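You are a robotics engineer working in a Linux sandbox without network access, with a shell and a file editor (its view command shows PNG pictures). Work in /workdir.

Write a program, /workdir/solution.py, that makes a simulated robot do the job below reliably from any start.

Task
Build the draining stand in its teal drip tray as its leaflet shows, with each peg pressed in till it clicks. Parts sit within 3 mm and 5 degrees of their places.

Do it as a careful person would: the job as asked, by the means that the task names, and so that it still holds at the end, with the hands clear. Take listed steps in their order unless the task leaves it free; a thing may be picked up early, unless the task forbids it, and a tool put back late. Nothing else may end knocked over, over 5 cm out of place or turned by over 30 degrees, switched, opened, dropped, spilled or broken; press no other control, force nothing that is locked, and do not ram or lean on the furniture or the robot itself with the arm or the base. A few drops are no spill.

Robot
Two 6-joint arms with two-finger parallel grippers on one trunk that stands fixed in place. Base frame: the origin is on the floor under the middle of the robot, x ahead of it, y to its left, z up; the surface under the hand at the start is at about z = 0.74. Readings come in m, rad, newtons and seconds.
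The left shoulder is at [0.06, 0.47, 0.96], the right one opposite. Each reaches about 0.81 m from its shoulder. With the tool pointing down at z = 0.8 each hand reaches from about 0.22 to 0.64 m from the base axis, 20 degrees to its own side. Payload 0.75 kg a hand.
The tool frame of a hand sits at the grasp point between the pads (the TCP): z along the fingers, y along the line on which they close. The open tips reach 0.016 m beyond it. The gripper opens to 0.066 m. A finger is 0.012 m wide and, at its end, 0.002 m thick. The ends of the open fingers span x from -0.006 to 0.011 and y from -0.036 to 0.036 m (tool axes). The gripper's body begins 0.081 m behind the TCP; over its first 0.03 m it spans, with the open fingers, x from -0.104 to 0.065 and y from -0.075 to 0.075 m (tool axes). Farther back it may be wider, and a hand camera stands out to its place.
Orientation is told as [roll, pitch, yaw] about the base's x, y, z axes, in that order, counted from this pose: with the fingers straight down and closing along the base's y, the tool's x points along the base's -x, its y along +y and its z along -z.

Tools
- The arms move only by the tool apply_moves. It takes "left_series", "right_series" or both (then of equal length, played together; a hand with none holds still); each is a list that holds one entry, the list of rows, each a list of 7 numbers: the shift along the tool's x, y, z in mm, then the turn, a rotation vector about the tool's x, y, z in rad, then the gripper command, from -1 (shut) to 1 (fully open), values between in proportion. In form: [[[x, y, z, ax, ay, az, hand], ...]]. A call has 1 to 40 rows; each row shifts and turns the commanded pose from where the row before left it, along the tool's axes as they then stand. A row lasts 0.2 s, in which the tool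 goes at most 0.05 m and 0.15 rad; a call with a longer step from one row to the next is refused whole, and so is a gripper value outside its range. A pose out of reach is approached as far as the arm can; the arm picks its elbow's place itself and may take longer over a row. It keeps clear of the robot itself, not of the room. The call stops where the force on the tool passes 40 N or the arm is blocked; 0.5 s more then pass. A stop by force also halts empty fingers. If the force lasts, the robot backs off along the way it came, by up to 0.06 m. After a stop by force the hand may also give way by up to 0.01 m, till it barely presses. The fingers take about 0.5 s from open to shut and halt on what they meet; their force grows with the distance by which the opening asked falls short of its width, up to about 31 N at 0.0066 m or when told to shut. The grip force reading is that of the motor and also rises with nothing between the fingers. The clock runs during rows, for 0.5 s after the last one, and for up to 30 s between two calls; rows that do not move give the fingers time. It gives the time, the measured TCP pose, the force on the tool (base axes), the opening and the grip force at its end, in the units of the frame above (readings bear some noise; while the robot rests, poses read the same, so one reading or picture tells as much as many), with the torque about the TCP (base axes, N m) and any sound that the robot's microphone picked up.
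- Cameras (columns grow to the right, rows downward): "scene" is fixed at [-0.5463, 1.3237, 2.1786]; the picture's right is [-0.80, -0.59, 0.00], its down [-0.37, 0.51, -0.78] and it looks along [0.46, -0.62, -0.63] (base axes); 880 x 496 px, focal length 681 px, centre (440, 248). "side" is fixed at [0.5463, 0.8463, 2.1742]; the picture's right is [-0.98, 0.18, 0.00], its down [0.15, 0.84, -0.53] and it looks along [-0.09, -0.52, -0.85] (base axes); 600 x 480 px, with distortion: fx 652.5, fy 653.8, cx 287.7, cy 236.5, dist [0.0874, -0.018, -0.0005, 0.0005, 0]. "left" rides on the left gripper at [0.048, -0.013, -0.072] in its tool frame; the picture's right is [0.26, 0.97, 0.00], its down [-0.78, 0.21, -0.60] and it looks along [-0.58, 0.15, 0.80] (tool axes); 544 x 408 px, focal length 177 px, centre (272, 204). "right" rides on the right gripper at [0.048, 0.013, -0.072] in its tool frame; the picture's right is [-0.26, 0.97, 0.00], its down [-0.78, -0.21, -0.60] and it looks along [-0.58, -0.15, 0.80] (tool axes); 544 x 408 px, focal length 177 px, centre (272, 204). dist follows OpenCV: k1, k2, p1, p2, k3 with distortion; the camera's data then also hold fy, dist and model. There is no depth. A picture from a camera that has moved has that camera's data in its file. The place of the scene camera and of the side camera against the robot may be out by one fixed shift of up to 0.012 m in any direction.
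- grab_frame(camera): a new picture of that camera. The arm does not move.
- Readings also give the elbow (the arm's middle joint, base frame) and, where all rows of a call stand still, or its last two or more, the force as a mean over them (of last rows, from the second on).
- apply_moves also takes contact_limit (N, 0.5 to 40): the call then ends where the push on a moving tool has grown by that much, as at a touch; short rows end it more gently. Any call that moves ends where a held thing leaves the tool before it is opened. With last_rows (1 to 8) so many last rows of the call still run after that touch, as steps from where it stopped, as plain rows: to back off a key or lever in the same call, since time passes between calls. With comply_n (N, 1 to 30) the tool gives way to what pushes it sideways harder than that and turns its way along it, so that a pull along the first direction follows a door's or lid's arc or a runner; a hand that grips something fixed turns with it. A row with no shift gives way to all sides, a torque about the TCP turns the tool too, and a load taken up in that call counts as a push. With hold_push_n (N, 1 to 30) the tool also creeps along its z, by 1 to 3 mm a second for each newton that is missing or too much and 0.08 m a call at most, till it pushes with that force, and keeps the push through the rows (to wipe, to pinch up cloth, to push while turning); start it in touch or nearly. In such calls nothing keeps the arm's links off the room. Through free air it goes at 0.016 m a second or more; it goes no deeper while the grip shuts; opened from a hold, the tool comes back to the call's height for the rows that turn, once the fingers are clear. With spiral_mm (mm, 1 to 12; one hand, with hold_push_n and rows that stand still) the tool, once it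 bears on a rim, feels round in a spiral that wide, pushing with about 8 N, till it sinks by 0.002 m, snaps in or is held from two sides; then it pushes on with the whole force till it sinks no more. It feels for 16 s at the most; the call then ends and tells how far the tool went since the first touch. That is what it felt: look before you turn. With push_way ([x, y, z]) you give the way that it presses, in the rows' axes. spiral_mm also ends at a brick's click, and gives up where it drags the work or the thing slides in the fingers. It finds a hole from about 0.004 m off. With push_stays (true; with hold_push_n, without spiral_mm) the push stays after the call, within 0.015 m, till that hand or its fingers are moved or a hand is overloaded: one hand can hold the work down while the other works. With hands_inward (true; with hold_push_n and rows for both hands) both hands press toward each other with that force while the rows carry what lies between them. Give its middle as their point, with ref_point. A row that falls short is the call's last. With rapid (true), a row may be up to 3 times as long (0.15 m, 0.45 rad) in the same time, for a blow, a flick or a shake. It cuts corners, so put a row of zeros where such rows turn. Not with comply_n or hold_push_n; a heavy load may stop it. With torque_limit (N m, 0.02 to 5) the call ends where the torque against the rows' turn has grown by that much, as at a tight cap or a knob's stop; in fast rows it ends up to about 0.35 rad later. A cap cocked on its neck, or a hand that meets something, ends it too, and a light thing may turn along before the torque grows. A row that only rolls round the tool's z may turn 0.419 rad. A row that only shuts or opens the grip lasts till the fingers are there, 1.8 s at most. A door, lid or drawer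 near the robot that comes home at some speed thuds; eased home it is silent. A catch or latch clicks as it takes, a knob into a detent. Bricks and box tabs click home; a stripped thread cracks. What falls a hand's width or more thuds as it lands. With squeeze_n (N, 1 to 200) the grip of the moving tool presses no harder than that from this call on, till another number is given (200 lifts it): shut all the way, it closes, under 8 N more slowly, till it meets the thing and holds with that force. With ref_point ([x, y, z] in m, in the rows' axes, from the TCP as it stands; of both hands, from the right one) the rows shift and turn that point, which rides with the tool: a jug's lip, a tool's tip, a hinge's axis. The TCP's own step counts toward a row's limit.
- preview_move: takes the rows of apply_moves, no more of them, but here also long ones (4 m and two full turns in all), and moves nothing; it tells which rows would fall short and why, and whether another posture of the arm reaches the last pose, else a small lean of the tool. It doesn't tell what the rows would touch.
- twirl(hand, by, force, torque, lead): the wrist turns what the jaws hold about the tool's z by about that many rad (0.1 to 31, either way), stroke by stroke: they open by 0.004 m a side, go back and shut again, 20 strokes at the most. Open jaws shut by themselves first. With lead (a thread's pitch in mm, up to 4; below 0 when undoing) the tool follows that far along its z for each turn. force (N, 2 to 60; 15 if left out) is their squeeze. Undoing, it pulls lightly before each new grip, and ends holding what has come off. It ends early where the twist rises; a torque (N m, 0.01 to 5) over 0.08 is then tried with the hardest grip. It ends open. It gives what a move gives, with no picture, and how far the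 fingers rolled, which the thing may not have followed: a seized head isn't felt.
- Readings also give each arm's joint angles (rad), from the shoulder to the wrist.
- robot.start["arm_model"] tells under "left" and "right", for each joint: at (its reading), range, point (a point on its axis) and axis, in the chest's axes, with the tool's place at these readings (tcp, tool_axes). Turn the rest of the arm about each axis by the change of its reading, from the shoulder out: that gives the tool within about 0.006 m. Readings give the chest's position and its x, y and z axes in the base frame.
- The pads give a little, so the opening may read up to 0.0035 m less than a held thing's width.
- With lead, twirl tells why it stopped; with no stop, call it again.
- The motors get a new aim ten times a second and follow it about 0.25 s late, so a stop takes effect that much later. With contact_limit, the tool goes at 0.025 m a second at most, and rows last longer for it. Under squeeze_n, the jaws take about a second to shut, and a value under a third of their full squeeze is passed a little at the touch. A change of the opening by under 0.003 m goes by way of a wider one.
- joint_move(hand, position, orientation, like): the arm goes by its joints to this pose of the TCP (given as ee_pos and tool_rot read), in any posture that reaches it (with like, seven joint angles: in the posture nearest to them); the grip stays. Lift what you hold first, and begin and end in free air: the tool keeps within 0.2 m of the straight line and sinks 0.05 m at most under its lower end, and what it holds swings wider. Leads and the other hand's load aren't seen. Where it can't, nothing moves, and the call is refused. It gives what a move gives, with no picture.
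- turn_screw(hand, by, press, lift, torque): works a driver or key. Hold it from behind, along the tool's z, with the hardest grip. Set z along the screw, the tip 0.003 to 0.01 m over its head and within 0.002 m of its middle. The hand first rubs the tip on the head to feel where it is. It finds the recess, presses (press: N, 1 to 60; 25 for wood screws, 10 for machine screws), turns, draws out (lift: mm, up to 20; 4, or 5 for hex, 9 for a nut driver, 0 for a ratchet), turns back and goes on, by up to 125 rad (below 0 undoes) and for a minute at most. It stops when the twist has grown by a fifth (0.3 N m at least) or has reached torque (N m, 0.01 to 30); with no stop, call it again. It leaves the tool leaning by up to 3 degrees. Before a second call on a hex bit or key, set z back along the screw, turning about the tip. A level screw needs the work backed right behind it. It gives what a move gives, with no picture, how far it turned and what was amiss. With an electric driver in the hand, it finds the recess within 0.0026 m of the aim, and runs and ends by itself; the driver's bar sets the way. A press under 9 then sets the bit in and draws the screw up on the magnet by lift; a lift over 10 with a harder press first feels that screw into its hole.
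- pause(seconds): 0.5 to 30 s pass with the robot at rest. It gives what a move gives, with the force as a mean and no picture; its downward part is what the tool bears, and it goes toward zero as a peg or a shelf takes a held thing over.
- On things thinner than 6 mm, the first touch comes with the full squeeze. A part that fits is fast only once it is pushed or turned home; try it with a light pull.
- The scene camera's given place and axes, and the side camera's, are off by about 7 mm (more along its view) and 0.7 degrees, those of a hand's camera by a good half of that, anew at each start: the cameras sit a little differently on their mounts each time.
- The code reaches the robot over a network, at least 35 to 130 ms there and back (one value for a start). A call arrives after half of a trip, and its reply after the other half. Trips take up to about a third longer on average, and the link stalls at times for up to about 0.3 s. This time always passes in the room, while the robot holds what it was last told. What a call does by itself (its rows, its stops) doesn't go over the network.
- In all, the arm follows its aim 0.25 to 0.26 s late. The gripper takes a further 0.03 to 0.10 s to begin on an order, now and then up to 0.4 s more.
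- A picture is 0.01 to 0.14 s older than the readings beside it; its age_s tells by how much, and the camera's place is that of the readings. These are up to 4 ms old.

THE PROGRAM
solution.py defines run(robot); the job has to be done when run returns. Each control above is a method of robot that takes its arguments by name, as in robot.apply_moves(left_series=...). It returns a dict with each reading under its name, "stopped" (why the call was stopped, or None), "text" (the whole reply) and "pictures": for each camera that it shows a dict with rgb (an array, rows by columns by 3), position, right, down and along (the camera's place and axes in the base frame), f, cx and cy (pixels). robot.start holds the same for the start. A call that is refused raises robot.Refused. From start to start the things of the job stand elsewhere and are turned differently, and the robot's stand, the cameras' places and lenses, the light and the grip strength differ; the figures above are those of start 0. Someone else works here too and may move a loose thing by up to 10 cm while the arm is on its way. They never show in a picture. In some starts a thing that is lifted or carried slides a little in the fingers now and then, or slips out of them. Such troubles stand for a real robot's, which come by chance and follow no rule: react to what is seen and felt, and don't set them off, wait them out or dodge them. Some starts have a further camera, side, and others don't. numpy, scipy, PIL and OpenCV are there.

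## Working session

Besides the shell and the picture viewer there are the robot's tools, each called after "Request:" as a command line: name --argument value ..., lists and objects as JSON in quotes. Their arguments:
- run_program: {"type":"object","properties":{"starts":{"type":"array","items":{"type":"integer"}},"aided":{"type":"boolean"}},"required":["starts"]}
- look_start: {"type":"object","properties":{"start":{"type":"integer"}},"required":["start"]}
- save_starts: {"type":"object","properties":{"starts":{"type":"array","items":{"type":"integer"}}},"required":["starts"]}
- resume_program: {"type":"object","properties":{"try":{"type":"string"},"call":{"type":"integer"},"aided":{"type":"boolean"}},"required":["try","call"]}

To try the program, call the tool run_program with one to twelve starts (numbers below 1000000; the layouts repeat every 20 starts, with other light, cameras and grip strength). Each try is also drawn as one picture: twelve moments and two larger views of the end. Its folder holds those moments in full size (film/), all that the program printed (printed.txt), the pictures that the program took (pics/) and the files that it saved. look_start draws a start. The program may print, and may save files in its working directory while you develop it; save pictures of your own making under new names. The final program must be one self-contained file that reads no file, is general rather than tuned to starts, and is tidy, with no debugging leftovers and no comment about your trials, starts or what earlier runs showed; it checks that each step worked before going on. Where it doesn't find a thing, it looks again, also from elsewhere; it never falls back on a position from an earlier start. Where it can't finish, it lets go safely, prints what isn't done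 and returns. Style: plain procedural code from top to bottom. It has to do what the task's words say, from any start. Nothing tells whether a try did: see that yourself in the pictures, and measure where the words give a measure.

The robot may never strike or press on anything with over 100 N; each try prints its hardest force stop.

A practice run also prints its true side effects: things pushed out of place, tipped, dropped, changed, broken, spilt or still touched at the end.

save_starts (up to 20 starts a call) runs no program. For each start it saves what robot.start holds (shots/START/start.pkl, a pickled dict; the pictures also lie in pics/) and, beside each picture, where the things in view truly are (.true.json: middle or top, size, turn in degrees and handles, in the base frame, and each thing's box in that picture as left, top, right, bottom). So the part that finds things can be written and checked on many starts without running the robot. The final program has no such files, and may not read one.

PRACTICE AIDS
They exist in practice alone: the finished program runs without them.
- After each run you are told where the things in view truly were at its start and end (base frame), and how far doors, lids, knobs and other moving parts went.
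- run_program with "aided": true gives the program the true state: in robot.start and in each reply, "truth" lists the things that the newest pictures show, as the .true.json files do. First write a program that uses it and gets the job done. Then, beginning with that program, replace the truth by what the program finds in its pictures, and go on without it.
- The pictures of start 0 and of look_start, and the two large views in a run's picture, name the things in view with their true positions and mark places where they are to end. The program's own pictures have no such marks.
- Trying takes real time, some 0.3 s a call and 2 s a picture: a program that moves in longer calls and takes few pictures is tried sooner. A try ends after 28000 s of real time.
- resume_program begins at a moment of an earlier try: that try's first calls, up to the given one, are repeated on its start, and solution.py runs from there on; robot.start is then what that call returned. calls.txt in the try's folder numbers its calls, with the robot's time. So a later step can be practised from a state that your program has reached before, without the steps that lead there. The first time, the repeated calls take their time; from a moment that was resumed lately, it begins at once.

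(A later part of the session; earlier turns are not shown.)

```bash
cd /workdir; f=$(ls -d runs/*/ | tail -1); grep MISS $f/printed.txt; grep jm $f/printed.txt | head -14
```

```text
[1] MISS 30.0 [  1.4   0.7  -2.0   5.7  -1.5   4.3]
[2] MISS 12.0 [  0.3   0.7  -1.2   1.0  -5.5  -1.3]
[3] MISS 5.0 [ -0.3  -1.4   0.5   0.7   1.8   3.9]
[4] MISS 2.0 [ -1.9  -2.6   3.7  -6.6   8.4   1.8]
[5] MISS 2.0 [  0.2   0.9   0.3  -1.2  -2.8  -1.1]
[6] MISS -2.0 [  2.4   0.8  -2.6   6.1  -5.7  -0.5]
[7] MISS 30.0 [ -0.7  -1.0  -2.0  -1.0   2.9   8.1]
[8] MISS 12.0 [  1.1   0.5   2.3   1.9   1.3  -3.9]
[9] MISS 5.0 [ -0.1  -0.4  -0.4  -3.3  -0.1  -1.4]
[10] MISS 2.0 [  0.7   1.5  -1.0   6.0  -5.0   3.2]
[11] MISS 2.0 [ -0.7  -1.4  -0.9  -1.6   1.4   1.0]
[12] MISS -2.0 [ -1.5   0.2   0.6  -6.7   4.8  -2.2]
[13] MISS 30.0 [  3.0  -0.1  -1.2   5.6  -8.5   1.2]
[14] MISS 12.0 [ -2.6  -0.4   4.0  -3.3   8.6  -2.0]
[15] MISS 5.0 [  0.5   0.5  -0.5   1.9  -3.9   1.6]
[16] MISS 2.0 [ -1.0   0.2  -1.4  -3.0   6.8  -3.1]
[17] MISS 2.0 [ -0.4   0.2   1.8   0.3   3.3   0.6]
[18] MISS -2.0 [ -0.4   0.2   0.0   0.9   0.3   0.5]
[19] MISS 30.0 [  1.1   2.4  -3.0   7.7 -10.6  -4.1]
[20] MISS 12.0 [ -2.2  -1.2   0.9  -7.7   6.8   1.1]
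[21] MISS 5.0 [  1.7  -0.5   3.4   2.2  -1.3  -0.7]
[22] MISS 2.0 [  0.8  -0.6  -1.4   1.0  -3.2  -1.6]
[23] MISS 2.0 [ -2.4  -1.2   0.7  -5.1   9.6   1.9]
[24] MISS -2.0 [  2.0   1.0  -3.1   4.1 -10.8  -1.9]
[1] jm [ -1.3 -64.0 -45.8   2.5 113.5 -11.0] [-1 -1 -1  1  1 -1] [ -1.3   1.6  -9.6   4.1   4.0   1.9] [  5.0   1.6   7.5   3.0   4.0   6.0]
[2] jm [ -0.6  22.8  11.4   2.9 -38.1   4.6] [-1  1  1  1 -1  1] [  1.4  -3.6   4.0  -2.2  -5.6   1.1] [  5.1   1.4   8.6   3.5   4.4   5.8]
[3] jm [  1.4   0.6  20.3  -3.3 -25.8   4.9] [ 1  1  1 -1 -1  1] [ -2.1  -2.0   5.3   1.2  -2.0   1.7] [  5.1  -0.1  10.3   3.3   6.9   6.3]
[4] jm [ -2.1   6.4  -0.6   1.2  -4.5   1.7] [-1  1 -1  1 -1  1] [ -1.6   0.7   9.4  -1.8   0.4   0.6] [  4.1  -0.3  10.9   2.8   7.1   6.5]
[5] jm [ -2.4   8.0  -4.6  -2.0   7.4   3.1] [-1  1 -1 -1  1  1] [  2.0   1.5  -1.3  -2.8  -1.9   1.9] [  4.7  -0.3   7.4   2.2   7.1   6.5]
[6] jm [  2.0   6.9   2.1  -3.2 -10.7   2.6] [ 1  1  1 -1 -1  1] [ -1.8   0.6  -8.9   3.1   0.1  -3.2] [  4.4  -0.2   7.5   2.9   6.3   6.6]
[7] jm [ -1.4 -42.2 -36.5   5.5  70.2 -10.1] [-1 -1 -1  1  1 -1] [ -0.4  -3.4  -0.9  -0.5   7.9   7.4] [  4.0  -0.2   5.6   2.6   6.3   6.5]
[8] jm [ -1.1  14.6  26.4  -1.8 -37.3  10.5] [-1  1  1 -1 -1  1] [ -1.3   8.0  -7.8   3.4  -0.4  -6.2] [  4.0   0.5   5.6   2.6   6.8   5.0]
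[9] jm [  0.2  14.0   4.7   2.7 -18.9  -4.3] [ 0  1  1  1 -1 -1] [  0.4  -0.4  -0.6  -2.9   2.5  -0.4] [  4.1   2.2   4.7   2.2   6.8   3.7]
[10] jm [  1.1   1.2   6.6  -3.7  -6.1   3.4] [ 1  1  1 -1 -1  1] [  1.0  -1.5   0.7   2.0  -6.2   4.2] [  4.1   2.1   4.7   1.7   6.7   3.8]
[11] jm [  0.8   1.6  -5.4   2.3  -3.3   3.1] [ 1  1 -1  1 -1  1] [ -1.3  -5.3   7.0  -0.7   0.3  -0.1] [  4.3   2.1   4.7   1.3   6.9   4.8]
[12] jm [ -1.2   0.1  10.4  -1.0  -8.5   0.7] [-1  0  1 -1 -1  0] [  2.8   1.5  -2.2  -3.7   8.2   1.1] [  4.2   1.9   2.9   1.2   6.9   4.8]
[13] jm [  0.7 -32.4 -47.0  -0.6  86.6  -8.5] [ 1 -1 -1  0  1 -1] [ -2.9   1.5  -5.0   0.8  -6.8  -1.3] [  3.7   1.9   2.6   1.7   6.7   4.8]
[14] jm [ -2.7  20.2  20.8  -0.4 -51.3   1.1] [-1  1  1  0 -1  1] [  1.0   1.4   9.1   1.6  -1.5  -1.3] [  3.6   1.7   2.8   1.7   6.2   4.8]
```

```bash
cd /workdir; ls; cat build.sh; wc -l src/*.py; cat src/p1_geometry.py
```

```text
an2.py
an3.py
an4.py
an5.py
an6.py
an7.py
ba.py
base.py
build.sh
dev.py
e1.py
e2.py
e3.py
e4.py
e5.py
exp1.py
exp2.py
exp3.py
exp4.py
exp5.py
exp6.py
fake.py
jm.py
jm2.py
jm3.py
kfit.py
lst.py
mont.py
o1.txt
o2.txt
ortho.py
pics
rec.py
runs
sfm.py
sh.py
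shots
solution.py
src
src_old
start0
t1.py
t10.py
t11.py
t12.py
t13.py
t14.py
t15.py
t16.py
t2.py
t3.py
t4.py
t5.py
t6.py
t7.py
t8.py
t9.py
v
#!/bin/bash
# build.sh [experiment file [run call]]: development build with recording; with run+call the state after that call is embedded
cd /workdir; cat src/p*.py $1 rec.py > solution.py
python3 - $2 $3 <<'PY'
import sys,pickle,base64
st=None
if len(sys.argv)>2:
    L=pickle.load(open(f'/workdir/runs/{sys.argv[1]}/log.pkl','rb'));st=base64.b64encode(L[int(sys.argv[2])+1][1]['blob']).decode()
open('/workdir/solution.py','a').write('STATE = %r\n'%st)
PY
python3 -c "import ast;ast.parse(open('solution.py').read())"; wc -l solution.py
  209 src/p1_geometry.py
  230 src/p2_motion.py
  299 src/p3_vision.py
   91 src/p4_finding.py
  156 src/p5_parts.py
  110 src/p6_looking.py
  140 src/p7_grips.py
  137 src/p8_handling.py
   32 src/p9_job.py
   40 src/p9z_tmp.py
 1444 total
"""Builds the draining stand in its drip tray: bearers, plate rails, cup rail, long pegs, short pegs.

Both arms first measure their own errors on the tray's outline. Every part is then found by fitting
its edges in the hand cameras' pictures, looked at again before it is gripped and before it is set
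down, and checked in its place afterwards. Lengths are in metres, poses are 4 x 4 matrices.
"""
import cv2
import numpy as np
from scipy.spatial import cKDTree
from scipy.spatial.transform import Rotation

HANDS = ('left', 'right')
TABLE = 0.74
MAT = 0.008
WIDTH = 0.020
NOTCH = 0.021
TRAY_SIZE = np.array([0.290, 0.210, 0.014])
TRAY_CORNER = 0.012
TRAY_WALL = np.array([(-0.0003, 0.0135), (0.0, 0.0122), (-0.0022, 0.004)])
TRAY_FLOOR = 0.0045
FENCE_TOP = 0.0124
POCKET_HALF = np.array([0.0132, 0.0932, 0])
POCKETS = (-0.105, 0.105)
LANES = (-0.062, 0.0, 0.062)
HOLE_RADIUS = 0.0045
BARS = {
    'bearer': dict(length=0.180, height=0.028, notches=LANES, depth=0.008, notched=1, holes=()),
    'plate rail': dict(length=0.266, height=0.026, notches=POCKETS, depth=0.007, notched=-1,
                       holes=(-0.066, -0.022, 0.022, 0.066)),
    'cup rail': dict(length=0.266, height=0.026, notches=POCKETS, depth=0.007, notched=-1,
                     holes=(-0.050, 0.050)),
}
PEGS = {'long peg': 0.137, 'short peg': 0.087}
PEG_RADIUS = 0.0065
TENON = 0.015
TENON_RADIUS = 0.004
PEG_FOOT = TABLE + 0.010
DOWN = np.diag([-1.0, 1.0, -1.0])
UP = np.array([0.0, 0.0, 1.0])

ARMS = {}
WORLD = {}


# ---------------------------------------------------------------- poses (single or stacked)

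def pose(position=(0, 0, 0), turn=np.eye(3)):
    T = np.zeros(np.broadcast_shapes(np.shape(position)[:-1], turn.shape[:-2]) + (4, 4))
    T[..., :3, :3], T[..., :3, 3], T[..., 3, 3] = turn, position, 1
    return T


def spin(axis, angles):
    """Rotations about the x, y or z axis (0, 1 or 2)."""
    i, j = (axis + 1) % 3, (axis + 2) % 3
    R = np.zeros(np.shape(angles) + (3, 3))
    R[..., axis, axis], R[..., i, i], R[..., j, j] = 1, np.cos(angles), np.cos(angles)
    R[..., j, i], R[..., i, j] = np.sin(angles), -np.sin(angles)
    return R


def rotation(vector):
    return Rotation.from_rotvec(vector).as_matrix()


def rotation_vector(R):
    return Rotation.from_matrix(R).as_rotvec()


def inverse(T):
    back = np.swapaxes(T[..., :3, :3], -1, -2)
    return pose(-(back @ T[..., :3, 3:])[..., 0], back)


def difference(A, B):
    """Shift and turn that lead from A to B, in A's axes."""
    D = inverse(A) @ B
    return np.concatenate([D[..., :3, 3], rotation_vector(D[..., :3, :3])], -1)


def moved(T, step):
    step = np.array(step, float)
    return T @ pose(step[..., :3], rotation(step[..., 3:]))


def shifted(T, shift):
    return pose(shift) @ T


def carry(T, points):
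    offset = T[..., :3, 3] if T.ndim == 2 else T[..., None, :3, 3]
    return np.asarray(points) @ np.swapaxes(T[..., :3, :3], -1, -2) + offset


def size(v):
    return np.linalg.norm(v, axis=-1)


def unit(v):
    return v / np.maximum(size(v), 1e-12)[..., None]


def heading(T):
    return np.arctan2(T[1, 0], T[0, 0])


def flat_pose(x, y, z, yaw):
    return pose((x, y, z), spin(2, yaw))


# ---------------------------------------------------------------- arms

JOINT_AXES = (2, 1, 1, 0, 1, 0)
TOOL_IN_WRIST = spin(1, np.pi / 2)
EASY_RANGE = np.array([(-1.5, 1.5), (-2.6, -0.2), (0.36, 2.5), (-2.2, 2.2), (0.3, 1.85), (-2.95, 2.95)])
NO_ERRORS = np.zeros(17)
DEAD_BAND = (0.005, 0.0016, 0.0075, 0.003, 0.004, 0.006)
STIFFNESS = np.array([43, 265, 227, 10.4, 37, 10.4])


def new_arm(start, hand):
    """An arm's record. Its angles count from the arm stretched out ahead. 'errors' holds what the
    readings miss: the base's shift and turn, five joint offsets and the camera's shift and turn."""
    model, picture = start['arm_model'][hand], start['pictures'][hand]
    live = size(np.array(model['axis'])) > 0.5
    points = np.array(model['point'])[live]
    upper, fore, palm = size(np.diff([points[1], points[2], points[4], model['tcp']], axis=0))
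    arm = dict(hand=hand, shoulder=points[1] + start['chest position'], lengths=(0, upper, fore, 0, 0, palm),
               errors=NO_ERRORS, grip=1.0, load=None, live=live, lens=lens_of(picture),
               mount=inverse(read_pose(start, hand)) @ camera_pose(picture),
               band=np.array(DEAD_BAND), doubt=np.tile(np.diag([0.005, 0.002]) ** 2, (6, 1, 1)))
    q = joints_for(arm, pose(np.add(model['tcp'], start['chest position']), np.array(model['tool_axes']).T))
    arm['signs'] = np.sign((np.array(model['axis'])[live] * chain(arm, q)[1]).sum(1))
    arm['zeros'] = q - arm['signs'] * np.array(model['at'])[live]
    take_reading(arm, start)
    arm['aim'] = arm['q'] + lag(arm, arm['q'])[0]
    return arm


def read_pose(reply, hand):
    return pose(reply[hand + '_ee_pos'], Rotation.from_euler('xyz', reply[hand + '_tool_rot']).as_matrix() @ DOWN)


def camera_pose(picture):
    axes = np.array([picture[key] for key in ('right', 'down', 'along')]).T
    return pose(picture['position'], rotation(rotation_vector(axes)))


def lens_of(picture):
    return dict(shape=picture['rgb'].shape[:2], f=picture['f'], centre=np.array([picture['cx'], picture['cy']]) - 0.5)


def take_reading(arm, reply):
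    """The joints' angles from the tool's pose, steadied by the coarser angles that are read directly."""
    hand = arm['hand']
    q = joints_for(arm, read_pose(reply, hand), NO_ERRORS)
    counted = arm['signs'] * np.array(reply[hand + '_joint angles'])[arm['live']] + arm['zeros']
    weighted = jacobian(arm, q) * np.repeat([12.0, 2.0], 3)[:, None]
    q = q + np.linalg.solve(weighted.T @ weighted + np.eye(6), np.clip(counted - q, -0.01, 0.01))
    arm.update(q=q, opening=reply[hand + '_grip_width'], force=np.array(reply[hand + '_force']))


def chain(arm, q, errors=None):
    """The tool's pose at joint readings q, with each joint's axis and a point on it."""
    errors = arm['errors'] if errors is None else errors
    q = q + np.r_[0, errors[6:11]]
    R = np.broadcast_to(rotation(errors[3:6]), q.shape[:-1] + (3, 3))
    point = np.broadcast_to(arm['shoulder'] + errors[:3], q.shape[:-1] + (3,))
    axes, points = [], []
    for i, axis in enumerate(JOINT_AXES):
        axes.append(R[..., axis])
        points.append(point)
        R = R @ spin(axis, q[..., i])
        point = point + arm['lengths'][i] * R[..., 0]
    return pose(point, R @ TOOL_IN_WRIST), np.stack(axes, -2), np.stack(points, -2)


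def tool_pose(arm, q=None, errors=None):
    return chain(arm, arm['q'] if q is None else q, errors)[0]


def jacobian(arm, q, point=(0, 0, 0)):
    """How each joint shifts a point of the tool and turns the tool, in the base's axes."""
    tool, axes, pivots = chain(arm, q)
    return np.c_[np.cross(axes, carry(tool, point) - pivots), axes].T


def eye_in_tool(arm, errors=None):
    return moved(arm['mount'], (arm['errors'] if errors is None else errors)[11:])


def joints_for(arm, goal, errors=None):
    """The joint readings, elbow up and wrist bent, that put the tool at the goal if it is in reach."""
    errors = arm['errors'] if errors is None else errors
    _, upper, fore, _, _, palm = arm['lengths']
    goal = inverse(pose(arm['shoulder'] + errors[:3], rotation(errors[3:6]))) @ goal
    x, y, z = np.moveaxis(goal[..., :3, 3] - palm * goal[..., :3, 2], -1, 0)
    waist = np.arctan2(y, x)
    elbow = np.arccos(np.clip((x * x + y * y + z * z - upper ** 2 - fore ** 2) / (2 * upper * fore), -1, 1))
    shoulder = -np.arctan2(z, np.hypot(x, y)) - np.arctan2(fore * np.sin(elbow), upper + fore * np.cos(elbow))
    W = spin(1, -shoulder - elbow) @ spin(2, -waist) @ goal[..., :3, :3] @ TOOL_IN_WRIST.T
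    wrist = (np.arctan2(W[..., 1, 0], -W[..., 2, 0]), np.arccos(np.clip(W[..., 0, 0], -1, 1)),
             np.arctan2(W[..., 0, 1], W[..., 0, 2]))
    return np.stack([waist, shoulder, elbow, *wrist], -1) - np.r_[0, errors[6:11]]


def room(q):
    """How far the joints are from the ends of their easy range; below zero outside it."""
    return np.minimum(q - EASY_RANGE[:, 0], EASY_RANGE[:, 1] - q).min(-1)
```

```bash
cd /workdir; cat src/p2_motion.py; cat rec.py; cat e5.py
```

```text
# ---------------------------------------------------------------- keeping clear

def finger_points():
    """Points on the surface of the finger at +y, with its inner face at y = 0."""
    points = []
    for z, near, far, thick in FINGER_CUTS:
        across = np.linspace(near, far, 2 + int((far - near) / 0.011))
        points += [(x, thick, z) for x in across] + [(x, y, z) for x in (near, far) for y in (0, thick / 2)]
    return np.c_[points, np.zeros(len(points))]


FINGER_CUTS = np.array([(16, -4, 9, 3), (8, -6, 11, 5), (0, -8, 12, 10), (-10, -11, 14.5, 14.5),
                        (-20, -16, 16, 20), (-30, -19, 19, 23), (-40, -23, 23, 26.5), (-50, -26, 28, 27),
                        (-60, -22, 22, 30), (-70, -21, 21, 30)]) / 1000
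FINGER = finger_points()
FINGER_BALLS = np.array([(2.5, 2, 10, 9), (1, 6, -5, 14), (0, 11, -25, 21), (0, 14, -50, 28)]) / 1000
PALM = np.array([(x, y, -85, 20) for x in (-22, 9) for y in range(-63, 64, 21)]
                + [(47, y, -82, 21) for y in (-13, 13)]
                + [(x, y, -107, 25) for x in (-50, -72, -94) for y in (-14, 14)]
                + [(0, 0, z, 45) for z in (-125, -160, -200)]) / 1000
WIDEST = 0.066
AMPLE = 0.04


def hand_balls(opening, finger=FINGER):
    """The hand as balls (x, y, z, radius) in its own axes."""
    finger = finger + (0, opening / 2, 0, 0)
    return np.vstack([finger, finger * (1, -1, 1, 1), PALM])


def load_balls(kind, hold):
    """A held part as balls along its length."""
    low, high = SHAPES[kind]['bounds']
    axis = np.eye(3)[np.argmax(high - low)]
    radius = PEG_RADIUS if kind in PEGS else 0.016
    line = (low + high) / 2 + np.linspace(-1, 1, 17)[:, None] * axis * ((high - low).max() / 2 - radius / 2)
    return np.c_[carry(hold, line), np.full(len(line), radius)]


def arm_balls(arm, q, balls):
    """Centres and radii of the given balls of the hand and of balls along the arm."""
    tool, _, pivots = chain(arm, q)
    share = np.linspace(0.2, 1, 5)[:, None]
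    links = [pivots[..., i:i + 1, :] * (1 - share) + pivots[..., i + 1:i + 2, :] * share for i in (1, 2)]
    return np.concatenate([carry(tool, balls[:, :3]), *links], -2), np.r_[balls[:, 3], np.full(10, 0.05)]


def ball_gaps(centres, radii, other_centres, other_radii):
    squares = ((centres ** 2).sum(-1)[..., :, None] + (other_centres ** 2).sum(-1)[..., None, :]
               - 2 * centres @ np.swapaxes(other_centres, -1, -2))
    return (np.sqrt(np.maximum(squares, 0)) - radii[:, None] - other_radii).min((-1, -2))


def box_gaps(thing, points):
    points, gaps = carry(inverse(thing['pose']), points), np.inf
    for low, high in SHAPES[thing['kind']]['solids']:
        beyond = np.abs(points - (low + high) / 2) - (high - low) / 2
        gaps = np.minimum(gaps, size(np.maximum(beyond, 0)) + np.minimum(beyond.max(-1), 0))
    return gaps


def corners(thing):
    low, high = SHAPES[thing['kind']]['bounds']
    return carry(thing['pose'], np.where(np.indices((2, 2, 2)).reshape(3, -1).T, high, low))


def room_gaps(tools, balls, things):
    """For each pose of the tool, the least distance of its balls from the table and the things."""
    centres, radii = carry(tools, balls[:, :3]), balls[:, 3]
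    low, high = (centres - radii[:, None]).min(1), (centres + radii[:, None]).max(1)
    gaps = np.minimum((centres[..., 2] - radii - MAT * (radii > 0.018)).min(1) - TABLE, AMPLE)
    for thing in things:
        box = corners(thing)
        near = ((low < box.max(0) + AMPLE) & (high > box.min(0) - AMPLE)).all(1)
        if near.any():
            gaps[near] = np.minimum(gaps[near], (box_gaps(thing, centres[near]) - radii).min(1))
    return gaps


def partner(arm):
    return ARMS[HANDS[1 - HANDS.index(arm['hand'])]]


def things_but(*excepted):
    return [thing for thing in WORLD['things'] if not any(thing is other for other in excepted)]


def clearance(arm, q):
    """For each posture, the least distance of the arm and its load from all else."""
    load = [load_balls(arm['load']['kind'], arm['hold'])] if arm['load'] else []
    gaps = room_gaps(tool_pose(arm, q), np.vstack([hand_balls(arm['opening']), *load]), things_but(arm['load']))
    other = partner(arm)
    own = arm_balls(arm, q, np.vstack([hand_balls(arm['opening'], FINGER_BALLS), *load]))
    return np.minimum(gaps, ball_gaps(*own, *arm_balls(other, other['q'], hand_balls(other['opening'], FINGER_BALLS))))


def joint_line(start, goal):
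    return np.linspace(start, goal, 2 + int(np.abs(goal - start).max() / 0.025))


def find_route(arm, goal):
    """The shortest of many routes by the joints that keeps clear, as its corners; or None."""
    start, chance = arm['q'], WORLD['chance']
    ends = np.array([start, goal])
    end_gaps, end_places = clearance(arm, ends), tool_pose(arm, ends)[:, :3, 3]
    raised = [ends - (0, rise, -rise * bend, 0, 0, 0) for rise in (0.1, 0.2, 0.35, 0.5) for bend in (0.0, 0.7)]
    routes = [[]] + [[via[0]] for via in raised] + [[via[1]] for via in raised] + raised
    for count in (1, 2):
        shares = np.sort(chance.uniform(0, 1, (120, count, 1)), axis=1)
        routes += list(start + shares * (goal - start) + chance.normal(
            (0, -0.3, 0.2, 0, 0, 0), (0.2, 0.2, 0.3, 0.3, 0.3, 0.5), (120, count, 6)))
    routes = [np.array([start, *vias, goal]) for vias in routes if all(room(via) > -0.02 for via in vias)]
    for route in sorted(routes, key=lambda r: size(np.diff(r, axis=0) * (1, 1, 0.7, 0.3, 0.3, 0.2)).sum()):
        path = np.vstack([joint_line(a, b) for a, b in zip(route, route[1:])])
        away = size(tool_pose(arm, path)[:, None, :3, 3] - end_places)
        needed = np.minimum((end_gaps - 0.004 + 0.15 * away).min(1), 0.028)
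        if all((clearance(arm, path[part]) > needed[part]).all() for part in (slice(2, None, 5), slice(None))):
            return route
    return None


# ---------------------------------------------------------------- moving

class Trouble(Exception):
    """A step did not work and has to be begun anew."""


SLACK = np.array([0.0004, 0.0004, 0.0005, 0.0007, 0.0007, 0.001])


def lag(arm, q):
    """The joints' sag under the arm's weight, and the half width of their friction's dead band."""
    _, upper, fore, _, _, palm = arm['lengths']
    tool = tool_pose(arm, q)
    upper, fore = upper * np.cos(q[..., 1]), fore * np.cos(q[..., 1] + q[..., 2])
    palm = palm * (tool[..., 0, 2] * np.cos(q[..., 0]) + tool[..., 1, 2] * np.sin(q[..., 0]))
    sag, band = np.zeros(q.shape), np.zeros(q.shape) + arm['band']
    sag[..., 1], sag[..., 2] = -0.055 * upper - 0.028 * fore - 0.020 * palm, -0.035 * fore
    band[..., 1] += 0.03 * (upper + 0.6 * fore + 0.3 * palm)
    return sag, band


def send(arm, steps, **options):
    """Plays steps of the tool (shifts and turns) and takes the readings."""
    rows = np.c_[np.asarray(steps) * (1000, 1000, 1000, 1, 1, 1), np.full(len(steps), arm['grip'])]
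    reply = WORLD['robot'].apply_moves(**{arm['hand'] + '_series': [rows.tolist()]}, **options)
    for each in ARMS.values():
        take_reading(each, reply)
        if each['load']:
            each['load']['pose'] = tool_pose(each) @ each['hold']
    return reply


def play(arm, aims, **options):
    """Sends the motors through a series of aims, one to a row."""
    poses = tool_pose(arm, np.vstack([arm['aim'], aims]), NO_ERRORS)
    steps = difference(poses[:-1], poses[1:])
    parts = np.ceil(np.maximum(size(steps[:, :3]) / 0.049, size(steps[:, 3:]) / 0.149) + 1e-9).astype(int)
    steps = np.repeat(steps / parts[:, None], parts, axis=0)
    arm['aim'] = aims[-1].copy()
    for first in range(0, len(steps), 40):
        reply = send(arm, steps[first:first + 40], **options)
        if reply['stopped']:
            arm['aim'] = arm['q'].copy()
            arm['doubt'][:, 0, 0] += 0.005 ** 2
            raise Trouble('the %s arm was stopped: %s' % (arm['hand'], reply['stopped']))
    return reply


def follow(arm, path, pace):
    """Leads the arm along a path of postures with its aim ahead by the dead band, and ends with the aim in the
    band's middle, where the joints do not creep. pace is the longest step. Tells which way each joint went last."""
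    steps = difference(tool_pose(arm, path[:-1]), tool_pose(arm, path[1:]))
    gone = np.r_[0, np.cumsum(np.maximum(size(steps[:, :3]), 0.3 * size(steps[:, 3:])) + 1e-9)]
    count = 2 + int(np.ceil(gone[-1] / pace))
    ease = np.cumsum(np.minimum(np.minimum(np.arange(count) + 1, count - np.arange(count)), 3))
    shares = np.r_[0, ease / ease[-1], 1, 1, 1]
    stations = np.array([np.interp(shares * gone[-1], gone, joint) for joint in path.T]).T
    ways, turned_at = [np.zeros(6)], path[0]
    for i, station in enumerate(stations[:-1]):
        ahead = stations[min(i + 2, count)] - turned_at
        ways.append(np.where(np.abs(ahead) > SLACK, np.sign(ahead), ways[-1]))
        turned_at = np.where((station - turned_at) * ways[-1] > 0, station, turned_at)
    sag, band = lag(arm, stations)
    play(arm, stations + sag + band * (ways[1:] + ways[:1]))
    return ways[-1]


def move(arm, path, pace):
    """Follows a path through free air, and learns each joint's sag and dead band from how far it missed."""
    ways = follow(arm, path, pace)
    far = np.abs(path - path[0]).max()
    note('jm', (path[-1] - path[0]) * 1000, ways.astype(int), (path[-1] - arm['q']) * 1000, arm['band'] * 1000) if WORLD.get('jm') else 0
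    for joint in np.flatnonzero(ways):
        doubt = arm['doubt'][joint] + np.diag([0.0004 + min(0.02 * far, 0.01), 0.0001 + min(0.002 * far, 0.0007)]) ** 2
        effect = np.array([1, ways[joint]])
        gain = doubt @ effect / (effect @ doubt @ effect + (0.0005 + min(0.004 * far, 0.002)) ** 2)
        sag, band = gain * (path[-1, joint] - arm['q'][joint])
        arm['aim'][joint] -= sag
        arm['band'][joint] += band
        arm['doubt'][joint] = doubt - np.outer(gain, effect @ doubt)


def travel(arm, goal):
    route = find_route(arm, goal)
    if route is None:
        raise Trouble('the %s arm has no clear route' % arm['hand'])
    for corner in route[1:]:
        move(arm, joint_line(arm['q'], corner), 0.03 if arm['load'] else 0.04)


def straight(arm, goal):
    """The postures on the tool's straight way to the goal."""
    start = tool_pose(arm)
    way = difference(start, goal)
    path = joints_for(arm, moved(start, np.linspace(0, 1, 2 + int(size(way) / 0.012))[:, None] * way))
    if room(path).min() < min(-0.1, room(path[0]) - 0.02) or np.abs(np.diff(path, axis=0)).max() > 0.3:
        raise Trouble('the way is beyond the %s arm' % arm['hand'])
    return path


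def glide(arm, goal, pace=0.008):
    move(arm, straight(arm, goal), pace)


def set_grip(arm, opening, **options):
    arm['grip'] = float(np.clip(2 * opening / WIDEST - 1, -1, 1))
    return send(arm, np.zeros((4, 6)), **options)


# ---- development only
import pickle, time, traceback, base64
np.set_printoptions(linewidth=220, suppress=True, precision=1)
LOG = []
TAG = [None]
def note(*a):
    print('[%d]' % (len(LOG) - 1), *[np.round(x, 2) if isinstance(x, (float, np.floating)) else x for x in a], flush=True)
def blob():
    return pickle.dumps((ARMS, {k: v for k, v in WORLD.items() if k not in ('robot', 'views')}))
class Rec:
    def __init__(s, robot):
        s.r = robot; LOG.append(('start', {}, robot.start)); s.start = robot.start; s.Refused = robot.Refused
    def __getattr__(s, n):
        f = getattr(s.r, n)
        def g(**k):
            b = blob()
            o = f(**k)
            LOG.append((n, dict(k, tag=TAG[0], blob=b), o))
            if o.get('stopped') or 'sound' in o.get('text', ''): note(n, 'stopped:', o.get('stopped'), '|', [l for l in o['text'].split('\n') if not l.startswith(('left_', 'right_', 'chest', 'time_s'))])
            return o
        return g
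ARM_MODEL = {}
def restore(robot):
    arms, world = pickle.loads(base64.b64decode(STATE))
    ARMS.update(arms); WORLD.update(world, robot=robot)
    for a in ARMS.values():
        if 'band' not in a:
            n = new_arm(dict(robot.start, pictures={h: dict(rgb=np.zeros((2, 2, 3)), f=1, cx=1, cy=1, position=[0, 0, 0], right=[1, 0, 0], down=[0, 1, 0], along=[0, 0, 1]) for h in HANDS}, **ARM_MODEL), a['hand'])
            for k in ('band', 'doubt', 'signs', 'zeros', 'live'): a[k] = n[k]
        take_reading(a, robot.start)
_run = run
def run(robot):
    t0 = time.process_time()
    try: _run(Rec(robot))
    except Exception: print(traceback.format_exc())
    finally:
        LOG.append(('end', dict(blob=blob()), {}))
        pickle.dump(LOG, open('log.pkl', 'wb'))
        print('cpu %.0f calls %d pictures %d' % (time.process_time() - t0, len(LOG), sum(l[0] == 'grab_frame' for l in LOG)))


def run(robot):
    restore(robot)
    np.set_printoptions(formatter={'float': lambda x: '%5.1f' % x})
    arm = ARMS['left']; part = arm['load']; seat = SLOTS[2][1]
    rng = np.random.default_rng(0)
    WORLD['jm'] = 1
    base = shifted(part['pose'], 0.02 * UP)
    for k in range(4):
        T = base
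        for rise in (0.03, 0.012, 0.005, 0.002, 0.002, -0.002):
            if rise >= 0.002: T = moved(T, np.r_[rng.normal(0, 0.0007, 2), 0, 0, 0, rng.normal(0, 0.003)])
            goal = shifted(T, rise * UP)
            glide(arm, goal @ inverse(arm['hold']), 0.008 if rise > 0.01 else 0.002)
            note('MISS', rise * 1000, difference(goal, part['pose']) * 1000)
```

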